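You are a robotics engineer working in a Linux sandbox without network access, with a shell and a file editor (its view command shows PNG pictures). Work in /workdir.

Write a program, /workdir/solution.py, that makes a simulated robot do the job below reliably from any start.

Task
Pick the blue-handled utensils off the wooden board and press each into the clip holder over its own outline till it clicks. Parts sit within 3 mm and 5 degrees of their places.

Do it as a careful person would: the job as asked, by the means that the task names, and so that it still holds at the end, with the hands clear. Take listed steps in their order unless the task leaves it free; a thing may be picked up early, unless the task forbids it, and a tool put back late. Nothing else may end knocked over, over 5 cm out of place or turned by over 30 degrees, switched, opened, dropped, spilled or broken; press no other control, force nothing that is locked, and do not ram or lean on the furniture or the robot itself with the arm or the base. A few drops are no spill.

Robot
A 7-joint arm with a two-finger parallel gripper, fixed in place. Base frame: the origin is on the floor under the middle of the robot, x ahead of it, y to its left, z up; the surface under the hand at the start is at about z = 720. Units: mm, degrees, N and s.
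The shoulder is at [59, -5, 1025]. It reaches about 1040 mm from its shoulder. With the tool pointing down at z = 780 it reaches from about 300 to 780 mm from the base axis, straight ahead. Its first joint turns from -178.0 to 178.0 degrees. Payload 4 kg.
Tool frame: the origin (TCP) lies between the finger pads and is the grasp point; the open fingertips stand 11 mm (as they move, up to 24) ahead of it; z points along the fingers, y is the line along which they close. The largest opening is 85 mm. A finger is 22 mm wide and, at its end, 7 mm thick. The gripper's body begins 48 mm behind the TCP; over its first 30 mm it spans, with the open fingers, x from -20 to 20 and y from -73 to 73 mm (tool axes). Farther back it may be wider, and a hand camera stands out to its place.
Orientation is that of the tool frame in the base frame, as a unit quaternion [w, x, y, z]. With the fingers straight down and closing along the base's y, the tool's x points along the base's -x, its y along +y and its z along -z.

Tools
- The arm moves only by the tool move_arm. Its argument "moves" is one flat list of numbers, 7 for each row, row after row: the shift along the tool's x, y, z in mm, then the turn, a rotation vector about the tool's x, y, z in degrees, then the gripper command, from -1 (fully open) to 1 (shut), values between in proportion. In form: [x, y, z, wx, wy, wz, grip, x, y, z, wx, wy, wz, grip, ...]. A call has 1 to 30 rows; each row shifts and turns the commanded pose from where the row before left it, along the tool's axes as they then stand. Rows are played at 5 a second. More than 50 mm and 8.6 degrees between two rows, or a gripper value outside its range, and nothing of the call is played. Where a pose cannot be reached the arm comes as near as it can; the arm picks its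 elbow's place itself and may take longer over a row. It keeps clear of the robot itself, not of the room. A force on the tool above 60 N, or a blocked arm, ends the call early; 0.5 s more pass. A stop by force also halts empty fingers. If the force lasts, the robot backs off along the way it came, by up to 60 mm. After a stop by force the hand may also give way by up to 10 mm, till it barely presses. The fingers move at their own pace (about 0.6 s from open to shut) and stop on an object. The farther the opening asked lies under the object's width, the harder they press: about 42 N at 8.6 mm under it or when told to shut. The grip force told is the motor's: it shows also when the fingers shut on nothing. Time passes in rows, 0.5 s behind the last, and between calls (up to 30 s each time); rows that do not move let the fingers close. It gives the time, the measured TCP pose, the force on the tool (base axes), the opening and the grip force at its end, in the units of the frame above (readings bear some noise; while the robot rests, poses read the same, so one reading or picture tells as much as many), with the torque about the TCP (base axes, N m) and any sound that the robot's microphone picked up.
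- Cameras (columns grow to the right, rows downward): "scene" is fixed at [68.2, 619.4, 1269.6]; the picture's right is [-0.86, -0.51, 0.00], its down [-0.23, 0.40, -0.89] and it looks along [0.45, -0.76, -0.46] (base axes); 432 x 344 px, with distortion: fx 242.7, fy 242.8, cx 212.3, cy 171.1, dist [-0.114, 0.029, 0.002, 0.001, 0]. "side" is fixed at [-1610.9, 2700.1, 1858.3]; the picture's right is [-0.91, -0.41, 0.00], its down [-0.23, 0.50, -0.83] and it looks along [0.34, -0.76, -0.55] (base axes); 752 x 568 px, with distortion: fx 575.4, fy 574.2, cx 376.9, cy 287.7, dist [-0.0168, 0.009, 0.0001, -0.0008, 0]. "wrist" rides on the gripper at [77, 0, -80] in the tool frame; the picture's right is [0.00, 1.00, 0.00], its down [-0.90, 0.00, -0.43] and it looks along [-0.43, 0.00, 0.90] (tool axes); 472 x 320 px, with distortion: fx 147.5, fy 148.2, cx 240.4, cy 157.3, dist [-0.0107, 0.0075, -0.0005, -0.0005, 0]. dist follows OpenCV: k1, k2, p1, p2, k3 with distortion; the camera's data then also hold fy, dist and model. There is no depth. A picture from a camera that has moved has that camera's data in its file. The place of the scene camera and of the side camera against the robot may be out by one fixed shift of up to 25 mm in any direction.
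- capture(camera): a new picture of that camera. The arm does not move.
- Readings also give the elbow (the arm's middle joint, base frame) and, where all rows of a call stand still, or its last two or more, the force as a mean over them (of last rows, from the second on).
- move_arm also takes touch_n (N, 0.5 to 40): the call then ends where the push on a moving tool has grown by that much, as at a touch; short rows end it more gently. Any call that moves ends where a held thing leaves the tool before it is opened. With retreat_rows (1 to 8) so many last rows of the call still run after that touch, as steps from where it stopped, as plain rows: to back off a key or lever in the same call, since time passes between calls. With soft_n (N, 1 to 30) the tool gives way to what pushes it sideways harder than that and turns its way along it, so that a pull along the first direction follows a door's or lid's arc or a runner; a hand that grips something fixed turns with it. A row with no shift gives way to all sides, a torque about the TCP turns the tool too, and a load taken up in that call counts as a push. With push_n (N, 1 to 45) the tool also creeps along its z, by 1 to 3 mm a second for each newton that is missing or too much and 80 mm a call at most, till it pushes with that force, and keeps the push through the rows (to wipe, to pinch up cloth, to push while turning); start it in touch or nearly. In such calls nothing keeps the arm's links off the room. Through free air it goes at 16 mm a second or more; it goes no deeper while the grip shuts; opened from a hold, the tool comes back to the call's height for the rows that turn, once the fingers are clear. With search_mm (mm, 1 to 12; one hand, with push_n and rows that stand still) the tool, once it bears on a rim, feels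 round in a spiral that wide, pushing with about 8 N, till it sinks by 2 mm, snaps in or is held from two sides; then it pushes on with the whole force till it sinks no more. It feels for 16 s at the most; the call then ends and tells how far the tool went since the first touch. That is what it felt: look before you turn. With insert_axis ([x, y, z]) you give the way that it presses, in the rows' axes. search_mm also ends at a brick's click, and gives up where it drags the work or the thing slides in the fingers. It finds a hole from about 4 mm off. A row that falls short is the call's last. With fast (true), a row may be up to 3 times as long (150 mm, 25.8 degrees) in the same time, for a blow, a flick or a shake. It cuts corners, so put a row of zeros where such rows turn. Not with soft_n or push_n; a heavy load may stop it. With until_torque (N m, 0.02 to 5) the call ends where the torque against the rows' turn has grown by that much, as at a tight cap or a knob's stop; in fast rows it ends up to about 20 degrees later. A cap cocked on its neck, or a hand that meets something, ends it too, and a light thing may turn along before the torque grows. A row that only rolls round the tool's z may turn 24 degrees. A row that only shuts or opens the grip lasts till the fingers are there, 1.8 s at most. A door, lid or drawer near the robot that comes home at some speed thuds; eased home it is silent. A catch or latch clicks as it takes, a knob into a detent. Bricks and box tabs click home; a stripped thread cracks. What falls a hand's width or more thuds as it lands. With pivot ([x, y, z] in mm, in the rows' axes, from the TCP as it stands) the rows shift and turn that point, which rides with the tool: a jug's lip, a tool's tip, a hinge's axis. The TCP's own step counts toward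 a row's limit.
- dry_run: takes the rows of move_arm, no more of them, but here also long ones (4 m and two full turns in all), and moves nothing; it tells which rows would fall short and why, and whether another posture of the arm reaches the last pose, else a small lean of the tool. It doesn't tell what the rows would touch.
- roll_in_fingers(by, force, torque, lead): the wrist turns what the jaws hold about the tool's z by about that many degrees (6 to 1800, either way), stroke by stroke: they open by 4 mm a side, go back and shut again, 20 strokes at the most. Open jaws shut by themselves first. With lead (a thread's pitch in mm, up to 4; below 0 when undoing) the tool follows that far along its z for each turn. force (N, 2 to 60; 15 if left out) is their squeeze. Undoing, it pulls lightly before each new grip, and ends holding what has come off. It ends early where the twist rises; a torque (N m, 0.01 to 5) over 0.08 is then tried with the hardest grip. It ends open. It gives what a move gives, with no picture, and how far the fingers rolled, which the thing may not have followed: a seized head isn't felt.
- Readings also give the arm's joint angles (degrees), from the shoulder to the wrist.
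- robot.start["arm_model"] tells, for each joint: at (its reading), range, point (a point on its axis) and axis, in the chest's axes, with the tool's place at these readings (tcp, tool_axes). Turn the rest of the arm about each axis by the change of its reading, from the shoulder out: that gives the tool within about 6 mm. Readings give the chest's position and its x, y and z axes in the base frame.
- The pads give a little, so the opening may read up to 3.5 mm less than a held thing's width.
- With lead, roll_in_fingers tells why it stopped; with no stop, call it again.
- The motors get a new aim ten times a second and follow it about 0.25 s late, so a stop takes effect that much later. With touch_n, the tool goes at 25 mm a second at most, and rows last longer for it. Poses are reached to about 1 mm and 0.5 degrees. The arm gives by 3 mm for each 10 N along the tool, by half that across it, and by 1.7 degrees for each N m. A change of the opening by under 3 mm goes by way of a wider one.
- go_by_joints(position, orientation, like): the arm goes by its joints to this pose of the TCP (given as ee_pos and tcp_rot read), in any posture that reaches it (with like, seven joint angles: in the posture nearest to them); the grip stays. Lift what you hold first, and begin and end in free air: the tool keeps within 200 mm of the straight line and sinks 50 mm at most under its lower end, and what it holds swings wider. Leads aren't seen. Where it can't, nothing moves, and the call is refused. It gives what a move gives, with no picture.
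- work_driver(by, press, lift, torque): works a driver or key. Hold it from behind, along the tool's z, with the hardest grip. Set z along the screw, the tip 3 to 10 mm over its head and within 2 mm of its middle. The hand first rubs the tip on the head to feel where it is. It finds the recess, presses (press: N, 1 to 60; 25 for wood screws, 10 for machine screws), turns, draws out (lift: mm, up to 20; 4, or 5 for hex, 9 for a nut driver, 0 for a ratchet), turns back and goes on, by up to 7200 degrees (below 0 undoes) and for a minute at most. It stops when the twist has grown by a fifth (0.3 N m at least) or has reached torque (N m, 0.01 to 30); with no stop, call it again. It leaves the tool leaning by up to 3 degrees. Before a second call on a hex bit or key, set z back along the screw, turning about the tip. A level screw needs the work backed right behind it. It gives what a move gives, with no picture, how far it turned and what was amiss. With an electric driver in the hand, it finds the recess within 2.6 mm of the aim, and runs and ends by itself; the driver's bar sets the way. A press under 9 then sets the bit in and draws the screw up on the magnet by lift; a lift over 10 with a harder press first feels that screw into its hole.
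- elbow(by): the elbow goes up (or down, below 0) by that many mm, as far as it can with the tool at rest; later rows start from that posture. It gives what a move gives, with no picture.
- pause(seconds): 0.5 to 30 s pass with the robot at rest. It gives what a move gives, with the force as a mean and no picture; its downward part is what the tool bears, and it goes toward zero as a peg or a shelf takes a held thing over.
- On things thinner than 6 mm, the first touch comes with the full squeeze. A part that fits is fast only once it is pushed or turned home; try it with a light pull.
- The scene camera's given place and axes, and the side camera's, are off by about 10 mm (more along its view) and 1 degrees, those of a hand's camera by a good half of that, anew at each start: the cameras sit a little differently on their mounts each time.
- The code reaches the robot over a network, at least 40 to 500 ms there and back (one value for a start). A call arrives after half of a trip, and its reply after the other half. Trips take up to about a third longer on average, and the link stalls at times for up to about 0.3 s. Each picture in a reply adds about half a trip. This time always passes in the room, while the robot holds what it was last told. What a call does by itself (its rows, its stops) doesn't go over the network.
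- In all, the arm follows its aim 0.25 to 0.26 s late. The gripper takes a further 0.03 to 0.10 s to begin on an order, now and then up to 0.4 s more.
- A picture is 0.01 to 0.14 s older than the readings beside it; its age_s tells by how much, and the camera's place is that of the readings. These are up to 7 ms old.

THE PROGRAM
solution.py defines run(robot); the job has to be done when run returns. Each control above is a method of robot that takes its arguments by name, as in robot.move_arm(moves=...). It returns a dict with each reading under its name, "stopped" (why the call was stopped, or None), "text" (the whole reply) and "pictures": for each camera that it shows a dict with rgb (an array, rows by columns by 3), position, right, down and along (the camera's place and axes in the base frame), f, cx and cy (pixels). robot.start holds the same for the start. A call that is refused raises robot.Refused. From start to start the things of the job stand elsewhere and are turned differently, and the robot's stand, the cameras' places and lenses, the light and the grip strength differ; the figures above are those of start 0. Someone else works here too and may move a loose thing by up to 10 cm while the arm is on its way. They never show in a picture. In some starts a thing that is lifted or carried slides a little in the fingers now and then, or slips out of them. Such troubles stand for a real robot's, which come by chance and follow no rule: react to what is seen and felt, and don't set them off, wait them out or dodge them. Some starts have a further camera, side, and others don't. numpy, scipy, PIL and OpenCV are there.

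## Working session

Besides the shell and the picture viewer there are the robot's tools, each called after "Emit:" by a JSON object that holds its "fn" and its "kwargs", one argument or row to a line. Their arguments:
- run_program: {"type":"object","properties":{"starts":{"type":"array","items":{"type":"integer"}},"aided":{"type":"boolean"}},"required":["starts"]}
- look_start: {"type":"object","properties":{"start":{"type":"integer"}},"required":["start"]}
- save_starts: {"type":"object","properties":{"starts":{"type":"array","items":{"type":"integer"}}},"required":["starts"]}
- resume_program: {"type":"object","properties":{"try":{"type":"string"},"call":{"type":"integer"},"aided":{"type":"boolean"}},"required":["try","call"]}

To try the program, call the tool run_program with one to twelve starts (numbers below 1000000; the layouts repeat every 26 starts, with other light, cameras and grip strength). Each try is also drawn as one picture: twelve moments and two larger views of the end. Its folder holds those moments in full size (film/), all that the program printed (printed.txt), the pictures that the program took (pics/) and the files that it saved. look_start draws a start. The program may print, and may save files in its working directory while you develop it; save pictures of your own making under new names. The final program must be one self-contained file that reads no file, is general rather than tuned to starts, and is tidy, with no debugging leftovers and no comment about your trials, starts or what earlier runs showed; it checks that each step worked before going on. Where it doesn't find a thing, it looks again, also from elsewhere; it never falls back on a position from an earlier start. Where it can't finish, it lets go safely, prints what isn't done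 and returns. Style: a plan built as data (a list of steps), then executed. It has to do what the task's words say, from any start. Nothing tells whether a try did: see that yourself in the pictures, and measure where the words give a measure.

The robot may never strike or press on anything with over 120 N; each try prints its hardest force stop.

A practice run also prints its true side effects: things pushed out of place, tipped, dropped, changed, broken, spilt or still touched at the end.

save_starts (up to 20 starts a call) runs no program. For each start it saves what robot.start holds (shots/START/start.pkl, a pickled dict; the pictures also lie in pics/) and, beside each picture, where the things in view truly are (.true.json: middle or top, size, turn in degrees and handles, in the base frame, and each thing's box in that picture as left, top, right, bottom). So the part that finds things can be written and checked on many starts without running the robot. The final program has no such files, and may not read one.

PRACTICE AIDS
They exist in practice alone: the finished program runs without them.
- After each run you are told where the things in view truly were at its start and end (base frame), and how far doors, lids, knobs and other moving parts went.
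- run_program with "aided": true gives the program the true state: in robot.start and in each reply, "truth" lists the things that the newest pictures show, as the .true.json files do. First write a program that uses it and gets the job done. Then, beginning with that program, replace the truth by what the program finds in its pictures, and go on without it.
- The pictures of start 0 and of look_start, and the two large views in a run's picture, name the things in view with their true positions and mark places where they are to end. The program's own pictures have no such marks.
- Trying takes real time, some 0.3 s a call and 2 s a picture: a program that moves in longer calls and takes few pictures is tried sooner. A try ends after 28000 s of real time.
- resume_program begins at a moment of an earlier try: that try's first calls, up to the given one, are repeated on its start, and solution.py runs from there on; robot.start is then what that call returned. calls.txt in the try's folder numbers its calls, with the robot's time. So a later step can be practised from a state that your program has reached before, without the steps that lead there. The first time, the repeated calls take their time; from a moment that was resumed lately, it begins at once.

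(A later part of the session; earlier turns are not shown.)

```bash
cd /workdir; cat src/d_arm.py src/e_view.py
```

```text
# ---------------------------------------------------------------- the arm

class Chain:
    """The arm's kinematics, from the model that the robot gives."""

    def __init__(self, start):
        model = start["arm_model"]
        chest, axes = np.array(start["chest position"]), np.array(start["chest axes"])
        self.zero = np.array(model["at"])
        self.limits = np.array(model["range"])
        self.points = np.array(model["point"]) @ axes + chest
        self.axes = unit(np.array(model["axis"]) @ axes)
        self.tool = shift(*(np.array(model["tcp"]) @ axes + chest))
        self.tool[:3, :3] = Rotation.from_matrix((np.array(model["tool_axes"]) @ axes).T).as_matrix()

    def forward(self, joints):
        """The tool's pose and its Jacobian."""
        turns = Rotation.from_rotvec(self.axes * (joints - self.zero)[:, None], degrees=True).as_matrix()
        pose, points, axes = np.eye(4), [], []
        for point, axis, rotation in zip(self.points, self.axes, turns):
            points.append(place(pose, point))
            axes.append(pose[:3, :3] @ axis)
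            link = shift(*(point - rotation @ point))
            link[:3, :3] = rotation
            pose = pose @ link
        pose = pose @ self.tool
        return pose, np.vstack([np.cross(axes, pose[:3, 3] - points).T, 300 * np.transpose(axes)])

    def posture(self, pose):
        """Joint angles that reach the pose with the elbow upright and neither it nor the wrist straight, or None."""
        azimuth = bearing(pose[:3, 3])
        joints = np.array([azimuth, 45, 0, 80, 0, 55, wrap(heading(pose) - azimuth)])
        free = [0, 1, 3, 4, 5, 6]
        for _ in range(30):
            now, jacobian = self.forward(joints)
            error = np.r_[pose[:3, 3] - now[:3, 3],
                          300 * Rotation.from_matrix(pose[:3, :3] @ now[:3, :3].T).as_rotvec()]
            if np.linalg.norm(error) < 0.5:
                inside = (joints > self.limits[:, 0] + 6) & (joints < self.limits[:, 1] - 6)
                return joints if inside[[0, 1, 3, 5]].all() and joints[3] > 25 and joints[5] > 15 else None
            jacobian = jacobian[:, free]
            step = np.linalg.solve(jacobian.T @ jacobian + 100 * np.eye(6), jacobian.T @ error)
            joints[free] += np.degrees(step * min(1, 0.5 / np.abs(step).max()))
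        return None


class Arm:
    """Moves the tool to poses in the base frame and keeps track of the commanded pose."""

    def __init__(self, robot):
        self.robot = robot
        self.chain = Chain(robot.start)
        self.reply = robot.start
        self.aim = self.pose
        self.opening = FULL_OPENING
        self.heard = ""

    @property
    def pose(self):
        w, x, y, z = self.reply["tcp_rot"]
        pose = shift(*self.reply["ee_pos"])
        pose[:3, :3] = Rotation.from_quat([x, y, z, w]).as_matrix()
        return pose

    @property
    def joints(self):
        return np.array(self.reply["joint angles"])

    @property
    def width(self):
        return self.reply["gripper_width"]

    @property
    def force(self):
        return np.array(self.reply.get("mean force", self.reply["contact_force"]))

    def reaches(self, pose):
        return self.chain.posture(pose) is not None

    def within_reach(self, pose):
        """The pose, drawn in toward the robot as far as need be."""
        while not self.reaches(pose) and np.linalg.norm(pose[:2, 3]) > 450:
            pose = shift(*-10 * unit(pose[:2, 3])) @ pose
        return pose

    def note(self, reply):
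        self.reply = reply
        self.heard += " " + str(reply.get("heard", ""))
        return not reply["stopped"] and "out of reach" not in reply["text"]

    def play(self, rows, **options):
        """Play rows of six numbers; False where they were cut short."""
        grip = 1 - 2 * self.opening / FULL_OPENING
        for first in range(0, len(rows), 30):
            moves = [float(value) for row in rows[first:first + 30] for value in (*row, grip)]
            if not self.note(self.robot.move_arm(moves=moves, **options)):
                self.aim = self.pose
                return False
        return True

    def try_move(self, *poses, step=45.0, rest=1, **options):
        """Go through the poses in straight lines; False where the arm stopped on the way."""
        if any(lean_of(pose) > MOST_LEAN for pose in poses):
            raise Trouble("the hand would lean so far that the arm might meet the counter")
        rows = []
        for pose in poses:
            change = difference(self.aim, pose)
            count = int(max(np.linalg.norm(change[:3]) / step, np.linalg.norm(change[3:]) / 8)) + 1
            start = self.aim
            for index in range(1, count + 1):
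                following = start @ nudge(change * index / count)
                rows.append(difference(self.aim, following))
                self.aim = following
        return self.play(rows + [np.zeros(6)] * rest, **options)

    def move(self, *poses, **options):
        if not self.try_move(*poses, **options):
            raise Trouble(f"the arm stopped on its way ({self.reply['stopped'] or 'out of reach'})")

    def settle_at(self, pose):
        """Go to a pose in free air and take out what the arm stays off it."""
        self.move(pose, rest=2)
        for _ in range(2):
            if np.linalg.norm(difference(self.pose, pose)[:3]) > 0.7:
                self.aim = self.pose
                self.move(pose, rest=2)

    def grip(self, opening):
        self.opening = opening
        self.play([np.zeros(6)])

    def swing_to(self, pose):
        """Go by the joints, into the posture with the elbow upright."""
        joints = self.chain.posture(pose)
        if joints is None:
            raise Trouble("a pose is out of reach")
        x, y, z, w = Rotation.from_matrix(pose[:3, :3]).as_quat().tolist()
        self.note(self.robot.go_by_joints(position=pose[:3, 3].tolist(), orientation=[w, x, y, z],
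                                          like=joints.tolist()))
        self.aim = self.pose

    def turn_needed(self, pose):
        """The turn about the vertical to this pose, the way round that the last joint allows."""
        wound = self.joints[6] + wrap(heading(self.aim) - bearing(self.aim[:3, 3]) - self.joints[6])
        shortest = wrap(heading(pose) - heading(self.aim))
        arrival = wound + shortest - wrap(bearing(pose[:3, 3]) - bearing(self.aim[:3, 3]))
        return shortest - 360 * np.sign(arrival) if abs(arrival) > 192 else shortest


# ---------------------------------------------------------------- pictures

def sample(image, pixels, order=1):
    if image.ndim == 3:
        return np.stack([sample(image[..., channel], pixels, order) for channel in range(3)], -1)
    return map_coordinates(image, [pixels[..., 1], pixels[..., 0]], order=order, mode="nearest")


class View:
    """One picture with its camera; mount corrects the camera's given place, screens hide parts of it."""

    def __init__(self, picture, mount=None, screens=()):
        self.given = shift(*picture["position"])
        axes = np.transpose([picture["right"], picture["down"], picture["along"]])
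        self.given[:3, :3] = Rotation.from_matrix(axes).as_matrix()
        self.mount = np.eye(4) if mount is None else mount
        self.focal = np.array([picture["f"], picture.get("fy", picture["f"])])
        self.centre = np.array([picture["cx"], picture["cy"]])
        self.dist = np.array(picture.get("dist", np.zeros(5)), float)
        self.rgb = gaussian_filter(np.asarray(picture["rgb"], np.float32), (0.6, 0.6, 0))
        brightest = self.rgb.max(-1)
        greys = self.rgb[(np.ptp(self.rgb, axis=-1) < 0.2 * brightest) & (brightest > 50) & (brightest < 245)]
        if len(greys):
            self.rgb /= np.median(greys / greys.mean(1, keepdims=True), axis=0)
        self.tones = np.log(self.rgb + 8)
        self.size = np.array(self.rgb.shape[1::-1])
        self.hidden = self.cover(screens, 3)

    @property
    def pose(self):
        return self.given @ self.mount

    def project(self, points, mount=None):
        pose = self.pose if mount is None else self.given @ mount
        local = (points - pose[:3, 3]) @ pose[:3, :3]
        x, y = np.moveaxis(np.clip(local[..., :2] / np.maximum(local[..., 2:], 1), -2.2, 2.2), -1, 0)
        k1, k2, p1, p2, k3 = self.dist
        r2 = x * x + y * y
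        radial = 1 + r2 * (k1 + r2 * (k2 + r2 * k3))
        return self.centre + self.focal * np.stack([x * radial + 2 * p1 * x * y + p2 * (r2 + 2 * x * x),
                                                    y * radial + 2 * p2 * x * y + p1 * (r2 + 2 * y * y)], -1)

    def cover(self, bodies, margin):
        """Mask of the pixels that these convex bodies cover, with a margin."""
        mask = np.zeros(self.rgb.shape[:2], np.uint8)
        for points in bodies:
            cv2.fillConvexPoly(mask, cv2.convexHull(np.int32(np.round(self.project(points)))), 1)
        return cv2.dilate(mask, np.ones((2 * margin + 1,) * 2, np.uint8))

    def look_up(self, image, pixels):
        columns, rows = np.moveaxis(np.int32(np.round(np.clip(pixels, 0, self.size - 1))), -1, 0)
        return image[rows, columns]

    def shows(self, pixels):
        return ((pixels > 2) & (pixels < self.size - 3)).all(-1) & (self.look_up(self.hidden, pixels) == 0)

    def edges(self, image, pixels, normals, reach):
        """The image's steepest fall along each normal: its place, its steepness and both sides' colours."""
        offsets = np.arange(-reach - 0.5, reach + 0.6, 0.5)
        profile = sample(image, pixels[:, None] + offsets[:, None] * normals[:, None], order=3)
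        fall = -np.gradient(profile, 0.5, axis=1)
        rows, best = np.arange(len(pixels)), fall[:, 1:-1].argmax(1) + 1
        before, peak, after = fall[rows, best - 1], fall[rows, best], fall[rows, best + 1]
        fine = np.clip(0.25 * (after - before) / np.maximum(2 * peak - before - after, 1e-6), -0.5, 0.5)
        found = pixels + (offsets[best] + fine)[:, None] * normals
        peak = np.where(self.shows(found) & (peak >= before) & (peak >= after), peak, 0)
        return found, peak, sample(self.rgb, found - 2.5 * normals), sample(self.rgb, found + 2.5 * normals)


def is_blue(rgb):
    return rgb[..., 2] - rgb[..., :2].max(-1) > 0.27 * rgb[..., 2] + 5


def is_wood(rgb):
    red, green, blue = np.moveaxis(rgb, -1, 0)
    return (blue < 0.8 * red - 4) & (green > 0.62 * red) & (green < 0.94 * red)


def rim(points, flat, spacing):
    """Evenly spaced points round the convex hull of the points' flat images, with the flat outward normals."""
    hull = cv2.convexHull(flat.astype(np.float32), returnPoints=False)[:, 0]
    hull = np.r_[hull, hull[0]]
    sides = np.diff(flat[hull], axis=0)
    run = np.r_[0, np.cumsum(np.linalg.norm(sides, axis=1))]
    stations = np.arange(spacing / 2, run[-1], spacing)
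    normals = unit(sides[np.searchsorted(run, stations) - 1]) @ [[0, -1], [1, 0]]
    return np.transpose([np.interp(stations, run, values) for values in points[hull].T]), normals


def silhouette(view, pose, points, spacing=2.0):
    """Points of a convex body on its outline in a view, with their pixels and outward normals there."""
    points, normals = rim(points, view.project(place(pose, points)), spacing)
    return points, view.project(place(pose, points)), normals


def plan_view(views, frame, points, image_of):
    """Mean over the views of an image that is made from each, at the points; NaN where none shows them."""
    total, seen = np.zeros(points.shape[:-1]), np.zeros(points.shape[:-1])
    for view in views:
        pixels = view.project(place(frame, points))
        shown = view.shows(pixels)
        total += shown * sample(np.float32(image_of(view)), pixels)
        seen += shown
    return np.where(seen > 0, total / np.maximum(seen, 1), np.nan)
```

```bash
cd /workdir; cat src/f_holder.py src/g_utensil.py
```

```text
# ---------------------------------------------------------------- finding the holder

def spot_holder(view, middle, reach):
    """Rough pose of the holder and a score: a plate on wood, with blue outlines on one half."""
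    cell, size = 8.0, 61
    axis = np.arange(-reach, reach, cell)
    points = grid(axis + middle[0], axis + middle[1], PLATE_HEIGHT)
    pixels = view.project(points)
    rgb, shown = sample(view.rgb, pixels), view.shows(pixels)
    wood, blue = (np.float32(test(rgb) & shown) for test in (is_wood, is_blue))
    offsets = (np.arange(size) - size // 2) * cell
    best_score, best_pose = -1.0, None
    for angle in range(0, 360, 4):
        x, y, _ = np.moveaxis(place(turn(z=-angle), grid(offsets, offsets)), -1, 0)
        plate = (np.abs(x) < PLATE[0]) & (np.abs(y) < PLATE[1])
        around = ~plate & (x > -PLATE[0]) & (x < PLATE[0] + 50) & (np.abs(y) < PLATE[1] + 50)
        outlines = plate & (x > 10) & (x < 100)
        pockets = plate & (x < -10)

        def share(mask, zone):
            return cv2.filter2D(mask, -1, np.float32(zone / zone.sum()), borderType=cv2.BORDER_CONSTANT)

        blue_share = share(blue, outlines)
        score = (share(wood, around) - 2 * share(wood, plate)
                 + np.minimum(blue_share - share(blue, pockets) / 2, 0.2)) * np.minimum(blue_share * 10, 1)
        row, column = np.unravel_index(score.argmax(), score.shape)
        if score[row, column] > best_score:
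            best_score, best_pose = score[row, column], shift(*points[row, column]) @ turn(z=angle)
    return best_pose, best_score


def plate_edges(view, holder, reach):
    """Points on the plate's rim, with the places and normals of the edges that the view shows there."""
    corners = box((-PLATE[0], PLATE[0]), PLATE[1], 0)
    points, outward = rim(corners, corners[:, :2], 6.0)
    outward = np.c_[outward, np.zeros(len(points))]
    pixels = view.project(place(holder, points))
    along = view.project(place(holder, points + np.cross([0, 0, 1], outward))) - pixels
    normals = unit(along) @ [[0, 1], [-1, 0]]
    found, steepness, inside, outside = view.edges(view.rgb[..., 2], pixels, normals, reach)
    side_hidden = ((place(inverse(holder), view.pose[:3, 3]) - points) * outward).sum(1) < 10
    good = (side_hidden & (steepness > 5) & view.shows(pixels) & is_wood(outside) & ~is_wood(inside)
            & (inside.sum(1) > outside.sum(1)))
    return points[good], found[good], normals[good]


def fit_holder(views, holder, mount):
    """Fit the holder's pose and the camera's mount to the plate's edges in the views."""
    def unpack(values):
        return holder @ shift(*values[:3]) @ turn(z=values[3]), mount @ nudge(values[4:])

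    stiffness = np.r_[0.002, 0.002, 0.01, 0.002, [0.03] * 3, [0.3] * 3]
    values = np.zeros(10)
    for reach in (40, 24, 12, 6, 3, 2):
        pose, fitted_mount = unpack(values)
        for view in views:
            view.mount = fitted_mount
        edges = [plate_edges(view, pose, reach) for view in views]

        def misses(values):
            pose, fitted_mount = unpack(values)
            return np.concatenate([((view.project(place(pose, points), fitted_mount) - found) * normals).sum(1)
                                   for view, (points, found, normals) in zip(views, edges)])

        values = least_squares(lambda v: np.r_[misses(v), v * stiffness], values,
                               loss="soft_l1", f_scale=0.3, x_scale="jac").x
    pose, fitted_mount = unpack(values)
    for view in views:
        view.mount = fitted_mount
    fitting = np.concatenate([points for points, _, _ in edges])[np.abs(misses(values)) < 0.8]
    if min((np.abs(fitting[:, axis]) > PLATE[axis] - 0.1).sum() for axis in (0, 1)) < 12 * len(views):
        raise Trouble("the holder's plate does not show clearly")
    return pose, fitted_mount


def read_outlines(views, holder):
    """The slot of each kind of utensil, from the shapes that are printed on the plate."""
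    xs, ys = np.arange(62.0, 182), np.arange(-27.0, 28)
    costs = np.zeros((len(HEADS), len(SLOTS)))
    for column, (x, y, _) in enumerate(SLOTS):
        blue = np.nan_to_num(plan_view(views, holder @ shift(x, y), grid(xs, ys), lambda view: is_blue(view.rgb))) > 0.4
        width = (np.abs(ys) * blue).max(1)
        for row, (kind, head) in enumerate(HEADS.items()):
            outline = rim(head, head[:, :2], 0.5)[0]
            outline = outline[outline[:, 1] > 0]
            outline = outline[np.argsort(outline[:, 0])]
            expected = np.interp(xs, outline[:, 0], outline[:, 1], left=3.5, right=0)
            costs[row, column] = np.abs(width - expected).mean()
    rows, columns = linear_sum_assignment(costs)
    if costs[rows, columns].mean() > 4:
        raise Trouble("the outlines on the holder do not show clearly")
    return {kind: shift(*SLOTS[column]) for kind, column in zip(HEADS, columns)}


def find_board(views, holder):
    """Pose of the middle of the board's top face, and its half sizes."""
    cell = 1.5
    xs, ys = np.arange(-400, 400, cell), np.arange(-700, 700, cell)
    frame = holder @ shift(z=-PLATE_THICKNESS)
    points = grid(xs, ys)
    wood = np.nan_to_num(plan_view(views, frame, points, lambda view: is_wood(view.rgb))) > 0.6
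    wood = cv2.morphologyEx(np.uint8(wood), cv2.MORPH_OPEN, np.ones((7, 7), np.uint8)) > 0
    plate = (np.abs(points[..., :2]) < PLATE + 5).all(-1)
    _, labels = cv2.connectedComponents(np.uint8(wood | plate))
    wood &= labels == labels[plate][0]
    if wood.sum() * cell ** 2 < 4 * PLATE.prod():
        raise Trouble("the board does not show clearly")
    spots = points[wood]
    angle = (cv2.minAreaRect(np.float32(spots[:, :2]))[2] + 45) % 90 - 45
    spots = place(turn(z=-angle), spots)
    limits = []
    for values in spots[:, :2].T:
        counts, bins = np.histogram(values, np.arange(values.min() - cell / 2, values.max() + cell, cell))
        wide = np.flatnonzero(counts * cell > 60)
        limits.append((bins[wide[0]], bins[wide[-1] + 1]))
    return frame @ turn(z=angle) @ shift(*np.mean(limits, axis=1)), np.ptp(limits, axis=1) / 2


def find_walls(views, board, half):
    """Poses at the foot of the dark walls that end the counter beside the board; x points into the wall."""
    walls = []
    for side in (-1, 1):
        frame = board @ turn(z=90 * side) @ shift(half[1], 0, -BOARD_THICKNESS)
        xs = np.arange(5.0, 220)
        light = plan_view(views, frame, grid(xs, np.arange(-half[0], half[0], 5)), lambda view: view.rgb.mean(-1))
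        profile = np.ma.median(np.ma.masked_invalid(light), axis=1).filled(np.nan)
        known = np.isfinite(profile)
        profile = np.log(np.interp(xs, xs[known], profile[known]) + 5) if known.any() else np.zeros(len(xs))
        falls = [np.median(profile[max(0, i - 25):i]) - np.median(profile[i:i + 60]) for i in range(15, 160)]
        index = 15 + int(np.argmax(falls))
        if max(falls) > 0.3:
            near = np.arange(max(3, index - 25), index + 25)
            walls.append(frame @ shift(xs[near[np.argmax(profile[near - 3] - profile[near + 3])]]))
    return walls


def find_clutter(views, board, half, holder, utensils):
    """Points of the board that show no wood, apart from the holder and the utensils."""
    points = grid(*(np.arange(-size + 10, size - 10, 5) for size in half))
    covered = ~(plan_view(views, board, points, lambda view: is_wood(view.rgb)) > 0.5)
    points = place(board, points[cv2.erode(np.uint8(covered), np.ones((2, 2), np.uint8)) > 0])
    points = points[(np.abs(place(inverse(holder), points)[:, :2]) > PLATE + 10).any(1)]
    for pose in utensils:
        x, y, _ = place(inverse(pose), points).T
        points = points[(x < -70) | (x > 190) | (np.abs(y) > 40)]
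    return points


# ---------------------------------------------------------------- finding the utensils

def spot_handles(views, area, half, handle_colour):
    """Rough poses of the handles in an area: bars of the handles' colour and size."""
    cell, size = 3.0, 45
    xs, ys = (np.arange(-reach, reach, cell) for reach in half)
    offsets = (np.arange(size) - size // 2) * cell
    angles, heights = np.arange(0, 180, 6), (1, 14, 27, 42)
    kernels = []
    for angle in angles:
        x, y, _ = np.moveaxis(np.abs(place(turn(z=-angle), grid(offsets, offsets))), -1, 0)
        inside = (x < HANDLE[0] - 2) & (y < HANDLE[1] - 2)
        around = (x < HANDLE[0] + 14) & (y < HANDLE[1] + 14) & ((x > HANDLE[0] + 4) | (y > HANDLE[1] + 4))
        kernels.append(np.float32(inside / inside.sum() - around / around.sum()))
    scores = []
    for height in heights:
        blue = np.float32(np.nan_to_num(plan_view(views, area, grid(xs, ys, height), handle_colour), nan=0.35))
        scores.append([cv2.filter2D(blue, -1, kernel, borderType=cv2.BORDER_CONSTANT) for kernel in kernels])
    scores = np.array(scores)
    best, poses = scores.max((0, 1)), []
    while best.max() > 0.5:
        row, column = np.unravel_index(best.argmax(), best.shape)
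        level, angle = np.unravel_index(scores[:, :, row, column].argmax(), scores.shape[:2])
        pose = shift(xs[row], ys[column], heights[level] - 4) @ turn(z=angles[angle])
        best[(np.abs(place(inverse(pose), grid(xs, ys))[..., :2]) < HANDLE[:2] * (1.6, 1.7)).all(-1)] = 0
        poses.append(area @ pose)
    return poses


class Fit(NamedTuple):
    pose: np.ndarray
    share: float        # of the visible outline that the pictures bear out
    shortfall: float    # px by which the blue is slimmer than expected


def fit_handle(views, pose, slack, reaches=(8, 5, 3, 2)):
    """Fit a handle's pose to its blue outline; slack tells how far each of the six values may be off."""
    values, slack = np.zeros(7), np.r_[slack, 0.2]
    pose, roll = unrolled(pose), turn(x=roll_of(pose))
    body = place(roll, HANDLE_POINTS)
    body[:, 0] -= GREY_RIM * np.sign(body[:, 0]) * (body[:, 2] < 0)
    for reach in reaches:
        edges, visible = [], 0
        for view in views:
            points, pixels, normals = silhouette(view, pose @ nudge(values[:6]), body)
            found, steepness, inside, outside = view.edges(view.tones @ (-0.5, -0.5, 1), pixels, normals, reach)
            good = (steepness > 0.05) & is_blue(inside) & ~is_blue(outside)
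            edges.append((view, points[good], found[good], normals[good]))
            visible += view.shows(pixels).sum()

        def misses(values):
            fitted = pose @ nudge(values[:6])
            return np.concatenate([((view.project(place(fitted, points)) - found) * normals).sum(1)
                                   for view, points, found, normals in edges]) - BLUE_FRINGE - values[6]

        def costs(values):
            errors = misses(values) / 0.3
            return np.r_[0.4 * errors / (1 + errors ** 2) ** 0.25, values / slack]

        values = least_squares(costs, values, x_scale=slack).x
    share = (np.abs(misses(values)) < 0.8).sum() / max(visible, 40)
    return Fit(pose @ nudge(values[:6]) @ roll, share, values[6])


def find_handles(views, area, half, handle_colour):
    """Poses of the loose handles, flat or on their side; which end bears the head is left open."""
    handles = []
    for rough in spot_handles(views, area, half, handle_colour):
        fits = [fit_handle(views, rough @ turn(x=roll), (20, 20, 10, 0.3, 6, 10)) for roll in (0, 90)]
        pose, share, _ = max(fits, key=lambda fit: fit.share - abs(fit.shortfall))
        if share > 0.35 and all(np.linalg.norm(pose[:3, 3] - other[:3, 3]) > 15 for other in handles):
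            handles.append(pose)
    return handles


def outline_evidence(views, pose, body):
    """How well the pictures show this body's outline, with a plain ground beyond it."""
    total, count = 0.0, 5.0
    for view in views:
        _, pixels, normals = silhouette(view, pose, body)
        shown = view.shows(pixels)
        tones = sample(view.tones, pixels[shown, None] + np.arange(-2, 8)[:, None] * normals[shown, None])
        tones -= 0.7 * tones.mean(-1, keepdims=True)
        contrast = np.minimum(np.linalg.norm(tones[:, 2:] - tones[:, :-2], axis=-1) / 0.15, 1)
        weight = (view.focal[0] / np.linalg.norm(place(pose, body[0]) - view.pose[:3, 3])) ** 2
        total += weight * (contrast[:, :2].max(1) - 0.5 * contrast[:, 5:].mean(1)).sum()
        count += weight * shown.sum()
    return total / count


def read_head(views, handle, kind):
    """The evidence for this kind of head on a handle, and the utensil's pose that goes with it."""
    readings = []
    for pose in (handle, handle @ turn(z=180)):
        rolls = roll_of(pose) + np.array((0, 180) if HEADS[kind][:, 2].mean() < -1 else (0,))
        tries = [unrolled(pose) @ turn(y=pitch, z=yaw) @ turn(x=roll)
                 for pitch, yaw, roll in product((-3, 0, 3), (-1.5, 0, 1.5), rolls)]
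        readings.append((max(outline_evidence(views, one, HEADS[kind])
                             + 0.3 * outline_evidence(views, one, NECKS[kind]) for one in tries), pose))
    return max(readings, key=lambda reading: reading[0])
```

```bash
cd /workdir; cat src/h_site.py
```

```text
# ---------------------------------------------------------------- what is known of the workplace

def bounds(pose, points):
    """The box round some points, as a pose and half sizes."""
    return pose @ shift(*(points.min(0) + points.max(0)) / 2), np.ptp(points, axis=0) / 2


def clear_of(points, boxes, margin):
    return not any((np.abs((points - pose[:3, 3]) @ pose[:3, :3]) < half + margin).all(1).any() for pose, half in boxes)


@dataclass
class Site:
    holder: np.ndarray = None
    slots: dict = field(default_factory=dict)       # kind: pose of the seated utensil, holder frame
    board: np.ndarray = None
    board_half: np.ndarray = None
    walls: list = field(default_factory=list)
    clutter: np.ndarray = None                      # points of the board that other things cover
    loose: dict = field(default_factory=dict)       # kind: pose where it was last seen
    seated: set = field(default_factory=set)

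    @property
    def travel_height(self):
        return self.holder[2, 3] + TRAVEL_HEIGHT

    def seat(self, kind):
        return self.holder @ self.slots[kind]

    def unseated(self):
        return [kind for kind in self.slots if kind not in self.seated]

    def likely_pose(self, kind, seen):
        """A handle looks the same upside down, so take the way up that it had before, or else the right one."""
        before = roll_of(self.loose.get(kind, np.eye(4)))
        return min(seen, seen @ turn(x=180),
                   key=lambda pose: abs(wrap(roll_of(pose) - before)) + abs(roll_of(pose)) / 4)

    def loose_blue(self, view):
        """How surely each pixel shows a loose handle, and neither a seated one nor a printed outline."""
        printed = [place(self.holder, place(slot, body) * (1, 1, 0))
                   for kind, slot in self.slots.items() for body in bodies(kind)]
        clips = [place(self.seat(kind), part) for kind in self.slots for part in CLIP]
        seated = [place(self.seat(kind), HANDLE_POINTS) for kind in self.seated]
        doubtful = view.cover(printed, 2) > view.cover(clips, 0)
        return is_blue(view.rgb) * (1 - 0.6 * doubtful) * (1 - view.cover(seated, 2))

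    def obstacles(self, without=None):
        """Boxes round all that the hand must keep off; counter and board first."""
        x, y = self.board_half
        boxes = [bounds(self.board, box((-2000, 2000), 2000, 100) - (0, 0, 100 + BOARD_THICKNESS)),
                 bounds(self.board, box((-x, x), y, 50) - (0, 0, 50)),
                 bounds(self.holder, box((-PLATE[0], PLATE[0]), PLATE[1], 50) - (0, 0, 50))]
        boxes += [bounds(wall, box((0, 2000), 2000, 2000)) for wall in self.walls]
        boxes += [bounds(self.seat(kind), part) for kind in self.slots for part in CLIP]
        poses = {**self.loose, **{kind: self.seat(kind) for kind in self.seated}}
        return boxes + [bounds(pose, body) for kind, pose in poses.items() if kind != without
                        for body in bodies(kind)]

    def covering(self, kind):
        """The other loose utensils that lie over this one's place in the holder."""
        room = [bounds(self.seat(kind), box((-70, length(kind)), 42, 60))]
        return [other for other, pose in self.loose.items() if other != kind
                and not clear_of(place(pose, grid(np.arange(-HANDLE[0], length(other), 5), 0)[:, 0]), room, 0)]

    def must_wait(self, kind):
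        """Turning a utensil over takes room, so the others go first."""
        upside_down = [other for other, pose in self.loose.items() if overturned(pose)]
        return kind in upside_down and len(upside_down) < len(self.loose)

    def bare_under(self, points):
        """Whether those of the points that hang low have nothing but the board under them."""
        low = points[points[:, 2] < self.board[2, 3] + 45]
        return ((np.abs(place(inverse(self.board), low)[:, :2]) < self.board_half).all()
                and (cdist(low[:, :2], self.clutter[:, :2]) > 8).all())


# ---------------------------------------------------------------- planning the hand's poses

def leans(most):
    """Pairs of roll and pitch, the smallest lean first."""
    angles = np.arange(-most, most + 1, 4)
    return sorted((pair for pair in product(angles, repeat=2) if np.hypot(*pair) <= most),
                  key=lambda pair: np.hypot(1.3 * pair[0], pair[1]))


def plan_close_look(site, arm, utensil):
    """Two poses side by side over a utensil, with the camera on the side of its head."""
    hand, boxes = hand_points(FULL_OPENING), site.obstacles()
    for (roll, pitch), height in product(leans(44), (125, 155)):
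        poses = [levelled(utensil) @ turn(roll, pitch) @ shift(25, side, height) @ FINGERS_DOWN for side in (-45, 45)]
        if all(clear_of(place(pose, hand), boxes, 20) and arm.reaches(raised(pose, site.travel_height))
               for pose in poses):
            return sorted(poses, key=lambda pose: np.linalg.norm(pose[:3, 3] - arm.aim[:3, 3]))
    raise Trouble("there is no place to look at it from")


def best_grasp(utensil):
    """Roll, pitch and place along the handle of the grasp from which a utensil is best brought upright."""
    if overturned(utensil):
        return 0, -44, -32
    return (24 * np.sign(roll_of(utensil)), 0, 16) if on_its_side(utensil) else (0, 0, 0)


def grasp_pose(utensil, roll, pitch, along, facing=0):
    """The hand's pose with the fingertips on the handle's axis."""
    return levelled(utensil @ shift(along)) @ turn(roll, pitch) @ turn(z=facing) @ shift(z=FINGERTIP) @ FINGERS_DOWN


def plan_grasp(site, arm, kind):
    """Pose and opening for gripping the handle: as deep and as near to the best grasp as the room allows."""
    utensil = site.loose[kind]
    boxes = site.obstacles(without=kind) + [bounds(utensil, HEADS[kind])]
    best_roll, best_pitch, best_along = best_grasp(utensil)
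    weight = 2 if best_along else 1

    def cost(option):
        (roll, pitch), along, facing = option
        return (weight * (np.hypot(1.3 * (roll - best_roll), pitch - best_pitch) + abs(along - best_along) / 4)
                + facing / 4)

    def fits(pose, opening):
        return clear_of(place(pose, hand_points(opening)), boxes, 0.8)

    fingers = sorted((3 * (7 - depth) + 36 - opening + abs(aside), depth, opening, aside)
                     for depth in range(-3, 8) for opening, aside in ((36, 0), (29, 0), (29, -3), (29, 3)))
    choice, least = None, np.inf
    for option in sorted(product(leans(44), (0, 16, -16, 32, -32), (0, 180)), key=cost):
        if cost(option) >= least:
            break
        base = grasp_pose(utensil, *option[0], *option[1:])
        if not any(fits(base @ shift(0, aside, -3), 29) for aside in (-3, 3)):
            continue
        if not (arm.reaches(base) and arm.reaches(raised(base @ shift(z=-HOVER), site.travel_height))):
            continue
        for extra, depth, opening, aside in fingers:
            if cost(option) + extra < least and all(fits(base @ shift(0, aside, depth - back), opening)
                                                    for back in (0, HOVER)):
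                choice, least = (base @ shift(0, aside, min(depth + 2.5, 7)), opening), cost(option) + extra
    if choice is None:
        raise Trouble("there is no room for the fingers at its handle")
    return choice


def free_places(site, kind, near):
    """Poses on the board where a utensil has room, first those that lie and face like the given one."""
    others = site.obstacles(without=kind)[2:]
    footprint = grid(np.arange(-70, length(kind) + 25, 10), np.arange(-45, 46, 10)).reshape(-1, 3)
    xs, ys = (np.arange(-half, half, 20) for half in site.board_half)
    options = [site.board @ shift(x, y) @ facing for facing in [turn(z=angle) for angle in range(0, 360, 45)]
               for x, y in product(xs, ys)]
    options.sort(key=lambda pose: np.linalg.norm(pose[:2, 3] - near[:2, 3])
                 + 3 * abs(wrap(heading(pose) - heading(near))))
    for pose in options:
        points = place(pose, footprint)
        if site.bare_under(points) and all(clear_of(points + (0, 0, z), others, 5) for z in (5, 20, 35, 50)):
            yield pose


def plan_set_down(site, arm, kind, held):
    """A pose of the hand that lays the held utensil on a free place, as near to upright as it can, or None.

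    One that is upside down stays so; where there is room, it is laid ready to be taken up and turned over.
    """
    others = site.obstacles(without=kind)[2:]
    lean = np.degrees(np.arctan2(held[2, 1], -held[2, 2]))      # of the hand, were the utensil upright
    if abs(lean) > 135:
        ways = [(180, 90, best_grasp(turn(x=180))), (180, 0, (0, 0, 0))]
    else:
        ways = [(np.clip(lean, -most, most) - lean, 0, (0, 0, 0)) for most in (40, 0)]
    for roll, facing, next_grasp in ways:
        for spot in free_places(site, kind, moved_to(site.holder @ turn(z=facing), arm.aim[:3, 3])):
            pose = spot @ shift(z=HANDLE[2] + 5)
            hands = pose @ turn(y=-3) @ turn(x=roll) @ inverse(held), grasp_pose(pose, *next_grasp)
            points = np.vstack([place(hand, hand_points(36)) for hand in hands])
            if (clear_of(points, others, 3) and site.bare_under(points)
                    and all(arm.reaches(hand) and arm.reaches(raised(hand, site.travel_height)) for hand in hands)):
                return hands[0]
    return None


def plan_turn_over(site, arm, kind, held):
    """Two lists of poses that turn an upside-down utensil end over end, or None.

    The first swings it till its tip is just over the board, past the vertical. The second draws the tip along
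    the board and lowers the hand, so that the handle turns between the pads till the utensil lies right way up.
    """
    body, others = np.vstack(bodies(kind)), site.obstacles(without=kind)[2:]
    pivot = shift(place(inverse(held), (0, 0, FINGERTIP - 6))[0])
    lever, bend = length(kind) - pivot[0, 3], np.degrees(np.arccos(held[2, 0]))
    if bend > 60 or pivot[0, 3] > -10:
        return None
    steep, flat, drag = 70, 8, 30

    def hand_at(dip, x, clearance, swivel=0.0):
        pose = turn(y=dip) @ inverse(pivot)
        return (shift(x, 0, clearance - place(pose, body)[:, 2].min()) @ turn(y=swivel) @ pose) @ inverse(held)

    def foot(dip, part):
        return length(kind) - lever * np.cos(np.radians(dip)) + drag * (0.5 - part)

    swing = [hand_at(dip, foot(steep, 0), np.interp(dip, (steep, 100, 130), (15, 30, 75)))
             for dip in np.linspace(90 + bend, steep, 5)]
    lowering = [hand_at(dip, foot(dip, part), 0, (90 + bend - flat) * part)
                for dip, part in np.linspace((steep, 0), (flat, 1), 9)]
    for spot in free_places(site, kind, arm.aim @ held @ turn(z=180)):
        swept = [place(spot @ hand, hand_points(36)) for hand in swing + lowering]
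        swept += [place(spot @ hand @ held, body) for hand in swing]
        if clear_of(np.vstack(swept), others, 8) and all(arm.reaches(spot @ hand) for hand in swing[::-1] + lowering):
            return [spot @ hand for hand in swing], [spot @ hand for hand in lowering]
    return None
```

```bash
cd /workdir; cat src/i_job.py; cat dev/debug.py
```

```text
# ---------------------------------------------------------------- the job

HOLDER_VIEWS = [shift(-40, -20, 130) @ turn(z=60) @ turn(y=15), shift(-30, 40, 120) @ turn(x=-28),
                shift(-30, -40, 120) @ turn(x=25), shift(-40, 20, 130) @ turn(z=-60) @ turn(y=15), shift(0, 0, 115)]


def squared(held):
    """How the pads turn a handle: into the middle between them, with its sides flat on them."""
    along, across = unit(held[:3, 0] * (1, 0, 1)), np.array([0, np.sign(held[1, 1]), 0])
    pose = shift(*held[:3, 3] * (1, 0, 1))
    pose[:3, :3] = np.transpose([along, across, np.cross(along, across)])
    return pose


class Job:
    def __init__(self, robot):
        self.robot = robot
        self.arm = Arm(robot)
        self.site = Site()
        self.mount = np.eye(4)      # correction of the wrist camera's given place
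        self.surveyed = False
        self.upset = False          # a step has failed, and the hand may not be free
        self.kind = None            # what is in the hand,
        self.held = None            # its pose in the tool frame
        self.origin = None          # and the hand's pose when it was taken up

    # ---- looking and moving

    def look(self):
        screens = [place(self.arm.pose, part) for part in hand_parts(self.arm.width)[:5]]
        return View(self.robot.capture(camera="wrist")["pictures"]["wrist"], self.mount, screens)

    def look_from(self, pose):
        self.arm.move(pose, rest=2)
        return self.look()

    def look_round(self, poses):
        """Pictures from these poses, with the fingers open and out of the way."""
        self.travel(poses[0])
        self.arm.grip(FULL_OPENING)
        return [self.look()] + [self.look_from(pose) for pose in poses[1:]]

    def inland(self, pose):
        """A pose near this one where the hand can turn with a utensil in it."""
        room = self.site.board_half - (0, 170)
        point = np.clip(place(inverse(self.site.board), pose[:3, 3])[:2], -room, (-30, room[1]))
        return moved_to(pose, [*place(self.site.board, [*point, 0])[:2], pose[2, 3]])

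    def travel(self, goal):
        """Go up, over and down to a pose; large turns are made away from the board's ends."""
        arm = self.arm
        first, last = (raised(pose, self.site.travel_height) for pose in (arm.aim, goal))
        angle, way = arm.turn_needed(goal), []
        if abs(angle) > 25:
            start, end = self.inland(first), self.inland(last)
            lean = difference(start, turn(z=-angle) @ end)[3:]
            for part in np.linspace(0, 1, int(abs(angle) / 60) + 2):
                way.append(arm.within_reach(moved_to(turn(z=angle * part) @ start @ turn(*lean * part),
                                                     start[:3, 3] + part * (end[:3, 3] - start[:3, 3]))))
        arm.move(first, *way, last, goal, rest=2)

    # ---- getting to know the workplace

    def sight_holder(self):
        """Rough pose of the holder, from where the hand is, from the scene camera or from a look round."""
        def views():
            yield self.look()
            yield View(self.robot.capture(camera="scene")["pictures"]["scene"])
            for azimuth in (0, -40, 40):
                self.arm.swing_to(turn(z=azimuth) @ shift(450, 0, PLATE_HEIGHT + 280) @ FINGERS_DOWN)
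                yield self.look()

        for view in views():
            holder, score = spot_holder(view, (0, 0), 1000)
            if score > 0.45:
                return holder
        raise Trouble("the holder is not in sight")

    def holder_views(self, holder):
        return [self.arm.within_reach(holder @ pose @ FINGERS_DOWN) for pose in HOLDER_VIEWS]

    def find_holder(self):
        site, arm = self.site, self.arm
        holder = self.sight_holder()
        arm.swing_to(arm.within_reach(holder @ shift(10, 0, 280) @ FINGERS_DOWN))
        views = [self.look_from(arm.aim)]
        holder, score = spot_holder(views[0], holder[:2, 3], 400)
        if score < 0.45:
            raise Trouble("the holder is not where it seemed to be")
        views += [self.look_from(pose) for pose in self.holder_views(holder)]
        site.holder, self.mount = fit_holder(views, holder, self.mount)
        site.slots = read_outlines(views[-1:], site.holder)
        site.board, site.board_half = find_board(views, site.holder)

    def survey(self):
        """Look over the board and note where each utensil that isn't seated lies."""
        site, arm = self.site, self.arm
        ys = np.linspace(-1, 1, 4) * (site.board_half[1] - 110)
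        poses = [arm.within_reach(site.board @ shift(x, y, 180) @ turn(y=pitch) @ FINGERS_DOWN)
                 for x, pitch, row in ((-150, 0, ys[::-1]), (0, -20, ys)) for y in row]
        views = self.look_round(poses)
        site.board, site.board_half = find_board(views, site.holder)
        site.walls = find_walls(views, site.board, site.board_half)
        handles = find_handles(views, site.board, site.board_half + 190, site.loose_blue)
        kinds = site.unseated()
        readings = [[read_head(views, handle, kind) for handle in handles] for kind in kinds]
        evidence = np.array([[reading[0] for reading in row] for row in readings]).reshape(len(kinds), len(handles))
        site.loose = {kinds[row]: site.likely_pose(kinds[row], readings[row][column][1])
                      for row, column in zip(*linear_sum_assignment(-evidence))}
        site.clutter = find_clutter(views, site.board, site.board_half, site.holder, site.loose.values())
        self.surveyed = True

    def inspect(self, kind):
        """Look closely where the utensil was last seen; True if it lies there as it was thought to."""
        site = self.site
        expected = site.loose[kind]
        views = self.look_round(plan_close_look(site, self.arm, expected))
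        area = moved_to(site.board, [*expected[:2, 3], site.board[2, 3]])
        handles = find_handles(views, area, (180, 180), site.loose_blue)
        for handle in sorted(handles, key=lambda pose: np.linalg.norm(pose[:3, 3] - expected[:3, 3])):
            readings = {other: read_head(views, handle, other) for other in site.unseated()}
            seen = max(readings, key=lambda other: readings[other][0])
            evidence, pose = readings[seen]
            there = np.linalg.norm(pose[:2, 3] - expected[:2, 3]) < 25
            if seen == kind and evidence > 0.3:
                site.loose[kind] = site.likely_pose(kind, pose)
                return there and abs(wrap(heading(pose) - heading(expected))) < 25
            if there and evidence > 0.6 and seen in site.loose:
                site.loose[seen], site.loose[kind] = pose, site.loose[seen]
                return False
        raise Trouble("it is not where it was last seen")

    # ---- handling one utensil

    def grips_handle(self):
        return 14 < self.arm.width < 28

    def check_hold(self):
        """Measure how the utensil lies in the fingers."""
        if not self.grips_handle():
            raise Trouble("the handle is not between the fingers")
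        tool = self.arm.pose
        pose, share, _ = fit_handle([self.look()], tool @ self.held, (15, 1, 3, 0.1, 8, 1), (20, 10, 5, 3, 2))
        if share < 0.4:
            raise Trouble("the handle does not show between the fingers")
        self.held = inverse(tool) @ pose
        if abs(self.held[2, 1]) < 0.15:
            self.held = squared(self.held)

    def pick(self, kind):
        site, arm = self.site, self.arm
        if kind not in site.loose:
            raise Trouble("it is not in sight")
        if not any(self.inspect(kind) for _ in range(4)):
            raise Trouble("it could not be made out")
        grasp, arm.opening = plan_grasp(site, arm, kind)
        self.travel(grasp @ shift(z=-HOVER))
        arm.settle_at(grasp @ shift(z=-HOVER))
        now, share, _ = fit_handle([self.look()], site.loose[kind], (10, 10, 0.7, 0.1, 0.7, 10))
        if share < 0.5 or np.abs(difference(site.loose[kind], now)).max() > 5:
            raise Trouble("it has been moved")
        if not arm.try_move(grasp, touch_n=4, step=4, rest=2) and difference(arm.pose, grasp)[2] > 6:
            raise Trouble("the fingers met something beside the handle")
        arm.grip(0)
        if not self.grips_handle():
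            arm.grip(36)
            raise Trouble("the fingers did not shut on the handle")
        utensil, narrow = site.loose.pop(kind), arm.width < HANDLE[1] + HANDLE[2]
        if abs(grasp[2, 1]) < 0.15 and narrow != on_its_side(utensil):
            utensil = unrolled(utensil) @ turn(x=90 * narrow)
        self.kind, self.held, self.origin = kind, inverse(arm.pose) @ utensil, arm.pose
        arm.move(shift(z=25) @ arm.aim, step=15, rest=2)
        self.check_hold()

    def can_seat(self):
        """Whether the handle lies so in the fingers that the hand can take it into its clip."""
        home = self.site.seat(self.kind) @ inverse(self.held)
        return (abs(home[2, 1]) < 0.1 and home[2, 2] < -0.9 and self.arm.width < 2 * HANDLE[1] + 0.9
                and clear_of(place(home, hand_points(36)), self.site.obstacles(), 2)
                and self.arm.reaches(raised(home, self.site.travel_height)))

    def let_go(self):
        self.arm.grip(32)
        self.kind = self.held = None
        self.arm.move(self.arm.aim @ shift(z=-HOVER), step=15, rest=2)

    def lower_and_let_go(self, lying):
        """Lower the utensil till it touches, let go, and note how it lies."""
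        arm = self.arm
        arm.try_move(shift(z=-40) @ arm.aim, touch_n=3, step=3)
        arm.move(shift(z=2 + 5 * abs(arm.aim[2, 1])) @ arm.aim)
        self.site.loose[self.kind] = moved_to(lying, (arm.pose @ self.held)[:3, 3])
        self.let_go()

    def set_down(self):
        """Lay the held utensil on a free part of the board, or else back where it lay."""
        hand = plan_set_down(self.site, self.arm, self.kind, self.held)
        if hand is None:
            hand = self.origin
        self.travel(shift(z=20) @ hand)
        self.lower_and_let_go(levelled(hand @ self.held) @ turn(x=180 * overturned(hand @ self.held)))

    def turn_over(self):
        """Lay an upside-down utensil right way up; False if this grasp or the room doesn't allow it."""
        arm = self.arm
        plan = plan_turn_over(self.site, arm, self.kind, self.held)
        if plan is None:
            return False
        swing, lowering = plan
        self.travel(swing[0])
        arm.move(*swing[1:], rest=2)
        arm.try_move(shift(z=-30) @ arm.aim, touch_n=2, step=2)
        offset = shift(z=arm.pose[2, 3] - lowering[0][2, 3])
        lying = levelled(swing[-1] @ self.held)
        arm.try_move(*(offset @ pose for pose in lowering[1:]), touch_n=15)
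        self.lower_and_let_go(lying)
        return True

    def clicked(self):
        return self.arm.heard.rfind("snap") > self.arm.heard.rfind("pop")

    def press(self, home):
        """Press down in small steps, giving way sideways, till the clip has clicked and bears, or bears too much."""
        arm = self.arm
        arm.heard = ""
        if not arm.try_move(shift(z=7) @ home, touch_n=5, step=4, rest=3):
            return
        for _ in range(12):
            if arm.force[2] > (6 if self.clicked() else 18):
                return
            sideways = np.clip(arm.force[:2] / 5, -1, 1) * (np.abs(arm.force[:2]) > 1.5)
            arm.move(shift(*sideways, -2) @ arm.aim, rest=2)

    def press_in(self):
        """Line the handle up with its clip and press it in; False if it must be taken up anew first."""
        arm, seat = self.arm, self.site.seat(self.kind)
        silent = 0
        for _ in range(5):
            self.travel(shift(z=APPROACH) @ seat @ inverse(self.held))
            self.check_hold()
            if silent == 2:         # it goes right down and doesn't click, so it is upside down
                self.held = self.held @ turn(x=180)
            if not self.can_seat():
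                return False
            home = seat @ inverse(self.held)
            arm.settle_at(shift(z=APPROACH) @ home)
            self.press(home)
            if self.clicked():
                return True
            silent += arm.pose[2, 3] - home[2, 3] < 2
        raise Trouble("it did not click")

    def sits_in_clip(self, views, kind):
        top = grid(np.arange(-46, 47, 2), (-5, 0, 5), HANDLE[2])
        return np.nanmean(plan_view(views, self.site.seat(kind), top, lambda view: is_blue(view.rgb))) > 0.75

    def stow(self, kind):
        """Pick up one utensil, set it right as need be, and click it into its clip."""
        if kind in self.site.seated:
            return
        if not self.surveyed:
            self.survey()
        for other in self.site.covering(kind):
            self.pick(other)
            self.set_down()
        for _ in range(6):
            if self.site.must_wait(kind):
                return
            self.pick(kind)
            if self.can_seat() and self.press_in():
                self.let_go()
                if not (self.clicked() and self.sits_in_clip([self.look()], kind)):
                    raise Trouble("it does not sit in its clip")
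                self.site.seated.add(kind)
                return
            if not (overturned(self.arm.pose @ self.held) and self.turn_over()):
                self.set_down()
        raise Trouble("it could not be taken up so that it fits its clip")

    # ---- ending

    def check_clips(self):
        """Look at all the clips once more."""
        site, arm = self.site, self.arm
        views = self.look_round([arm.within_reach(site.holder @ shift(-50, y, 150) @ FINGERS_DOWN) for y in (-60, 60)])
        site.seated = {kind for kind in site.seated if self.sits_in_clip(views, kind)}
        self.surveyed = False

    def recover(self):
        """Lay down what is in the hand, lift the hand clear, and see whether the holder has shifted."""
        if self.kind and self.grips_handle():
            self.set_down()
        elif self.arm.opening < FULL_OPENING:
            self.let_go()
        self.upset = self.surveyed = False
        if self.site.board is not None:
            views = self.look_round(self.holder_views(self.site.holder))
            self.site.holder, self.mount = fit_holder(views, self.site.holder, self.mount)


# ---------------------------------------------------------------- the plan

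@dataclass
class Step:
    name: str
    action: Callable
    arguments: tuple = ()
    tries: int = 3
    needed: bool = False        # nothing more can be done without it


ORDER = ["whisk", "basting brush", "portion scoop", "lemon reamer", "meat mallet"]      # inner clips first
ROUND = [*(Step(f"seat the {kind}", Job.stow, (kind,), tries=5) for kind in ORDER),
         Step("check the clips", Job.check_clips)]
PLAN = [Step("find the holder", Job.find_holder, needed=True), *ROUND * 3]


def carry_out(job, step):
    for _ in range(step.tries):
        try:
            if job.upset:
                job.recover()
            step.action(job, *step.arguments)
            return True
        except (Trouble, job.robot.Refused) as trouble:
            print(f"{step.name}: {trouble}")
            job.upset = True
    return False


def run(robot):
    job = Job(robot)
    for step in PLAN:
        if not carry_out(job, step) and step.needed:
            break
    missing = [kind for kind in ORDER if kind not in job.site.seated]
    print("Not seated: " + ", ".join(missing) if missing else "All five utensils sit in their clips.")

# ================= development layer
import pickle, time as _time, traceback as _tb
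np.set_printoptions(suppress=True, precision=1, linewidth=200)
_LOG = []; _OUT = []; _T = {}; _print = print
def dbg(*a): _OUT.append(' '.join(str(x) for x in a))
def print(*a): dbg('##', *a); _print(*a)
def _true(kind):
    t = _T.get('blue-handled ' + kind)
    return t
class _Spy:
    def __init__(s, r): s._r = r; s.start = r.start; s.Refused = r.Refused; s.job = None; s.n = 0; s.wall = 999; s.j3 = 0; s.t = 0
    def __getattr__(s, name):
        f = getattr(s._r, name)
        def g(**k):
            r = f(**k); s.n += 1; s.t = r.get('t', s.t)
            for t in r.get('truth', []) or []: _T[t['name']] = t
            if name == 'capture':
                _LOG.append((s.n, {**{a: b for a, b in s.job.arm.reply.items() if a not in ('pictures', 'truth', 'arm_model')}, **r}))
            else:
                if r.get('stopped') or r.get('heard') or np.linalg.norm(r['contact_force']) > 5 or 'out of reach' in r['text']:
                    dbg(f'   [{s.n}] stop:', str(r.get('stopped'))[:60], r.get('heard', ''), np.array(r['ee_pos']), 'F', np.array(r['contact_force']), 'M', np.round(r['moment'], 2).tolist(), 'w', r['gripper_width'], 'REACH' if 'out of reach' in r['text'] else '')
                s.j3 = max(s.j3, abs(r['joint angles'][2]))
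                for w in s.job.site.walls: s.wall = min(s.wall, -place(inverse(w), r['elbow'])[0])
            return r
        return g
def _wrap(cls, name, after):
    f = getattr(cls, name) if cls else globals()[name]
    def g(*a, **k):
        t = _time.process_time(); r = f(*a, **k); after(r, _time.process_time() - t, *a); return r
    setattr(cls, name, g) if cls else globals().__setitem__(name, g)
def _hv(job, p): return difference(job.site.holder, p)
def _uv(job, p):
    q = inverse(job.site.holder) @ p; return f'({q[0,3]:.0f},{q[1,3]:.0f},{q[2,3]:.0f} h{heading(q):.0f} p{np.degrees(np.arcsin(q[2,0])):.0f} r{roll_of(q):.0f})'
def _held(job): return difference(FINGERS_DOWN, job.held)
_wrap(Job, 'find_holder', lambda r, t, j: dbg(f'[{j.robot.n}] holder', j.site.holder[:3, 3], round(heading(j.site.holder), 1), 'mount', difference(np.eye(4), j.mount), 'board', _uv(j, j.site.board), j.site.board_half, f'{t:.0f}s'))
_wrap(Job, 'survey', lambda r, t, j: dbg(f'[{j.robot.n}] survey', {k.split()[-1]: _uv(j, p) for k, p in j.site.loose.items()}, 'walls', [_uv(j, w) for w in j.site.walls], 'board', _uv(j, j.site.board), j.site.board_half, f'{t:.0f}s'))
_wrap(Job, 'inspect', lambda r, t, j, k: dbg(f'[{j.robot.n}] inspect', k, r, _uv(j, j.site.loose[k]), f'{t:.0f}s'))
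_wrap(None, 'plan_grasp', lambda r, t, s, a, k: dbg('   grasp', difference(levelled(s.loose[k]), r[0] @ FINGERS_DOWN), r[1], f'{t:.0f}s'))
def _ch(r, t, j):
    tr = _true(j.kind); U = j.arm.pose @ j.held; e = ''
    if tr and j.robot.start.get('truth'):
        c = place(U, [tr['size'][1] / 2 - 52, 0, 0]); e = ('err', (c - tr['centre']) @ U[:3, :3], tr['size'])
    dbg(f'[{j.robot.n}] held', _held(j), 'share', round(_S[0], 2), 'w', j.arm.width, *e)
_S = [0, None]
def _fh(r, t, *a): _S[0] = r[1]; _S[1] = difference(a[1], r[0])
_wrap(None, 'fit_handle', _fh)
_wrap(Job, 'check_hold', _ch)
_wrap(Job, 'sits_in_clip', lambda r, t, j, v, k: dbg(f'[{j.robot.n}] sits', k, r))
_wrap(Job, 'press_in', lambda r, t, j: dbg(f'[{j.robot.n}] pressed', r, difference(j.site.seat(j.kind), j.arm.pose @ j.held), 'F', j.arm.force))
_wrap(Job, 'turn_over', lambda r, t, j: dbg(f'[{j.robot.n}] turn over', r, _uv(j, j.arm.pose), f'{t:.0f}s'))
_wrap(Job, 'recover', lambda r, t, j: j.site.holder is not None and dbg(f'[{j.robot.n}] holder again', j.site.holder[:3, 3], round(heading(j.site.holder), 1), 'mount', difference(np.eye(4), j.mount)))
_wrap(Job, 'set_down', lambda r, t, j: dbg(f'[{j.robot.n}] set down', _uv(j, j.arm.pose), f'{t:.0f}s'))
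for _s in PLAN: _s.action = getattr(Job, _s.action.__name__)
_init = Job.__init__
def _i(self, robot): robot.job = self; _init(self, robot)
Job.__init__ = _i
_run = run
def run(robot):
    spy = _Spy(robot)
    try: _run(spy)
    except Exception: print(_tb.format_exc())
    dbg('calls', spy.n, 'time', spy.t, 'cpu', round(_time.process_time()), 'max J3', spy.j3, 'elbow-wall', round(spy.wall))
    open('dbg.txt', 'w').write('\n'.join(_OUT) + '\n')
    pickle.dump((_LOG, spy.job.mount, vars(spy.job.site), {k: v for k, v in robot.start.items() if k != 'pictures'}), open('log.pkl', 'wb'))

def _premark(job):
    if job.robot.start['t'] > 1:
        job.site.seated = set(HEADS); job.check_clips(); dbg('premarked', job.site.seated)
PLAN.insert(1, Step('premark', _premark))
```

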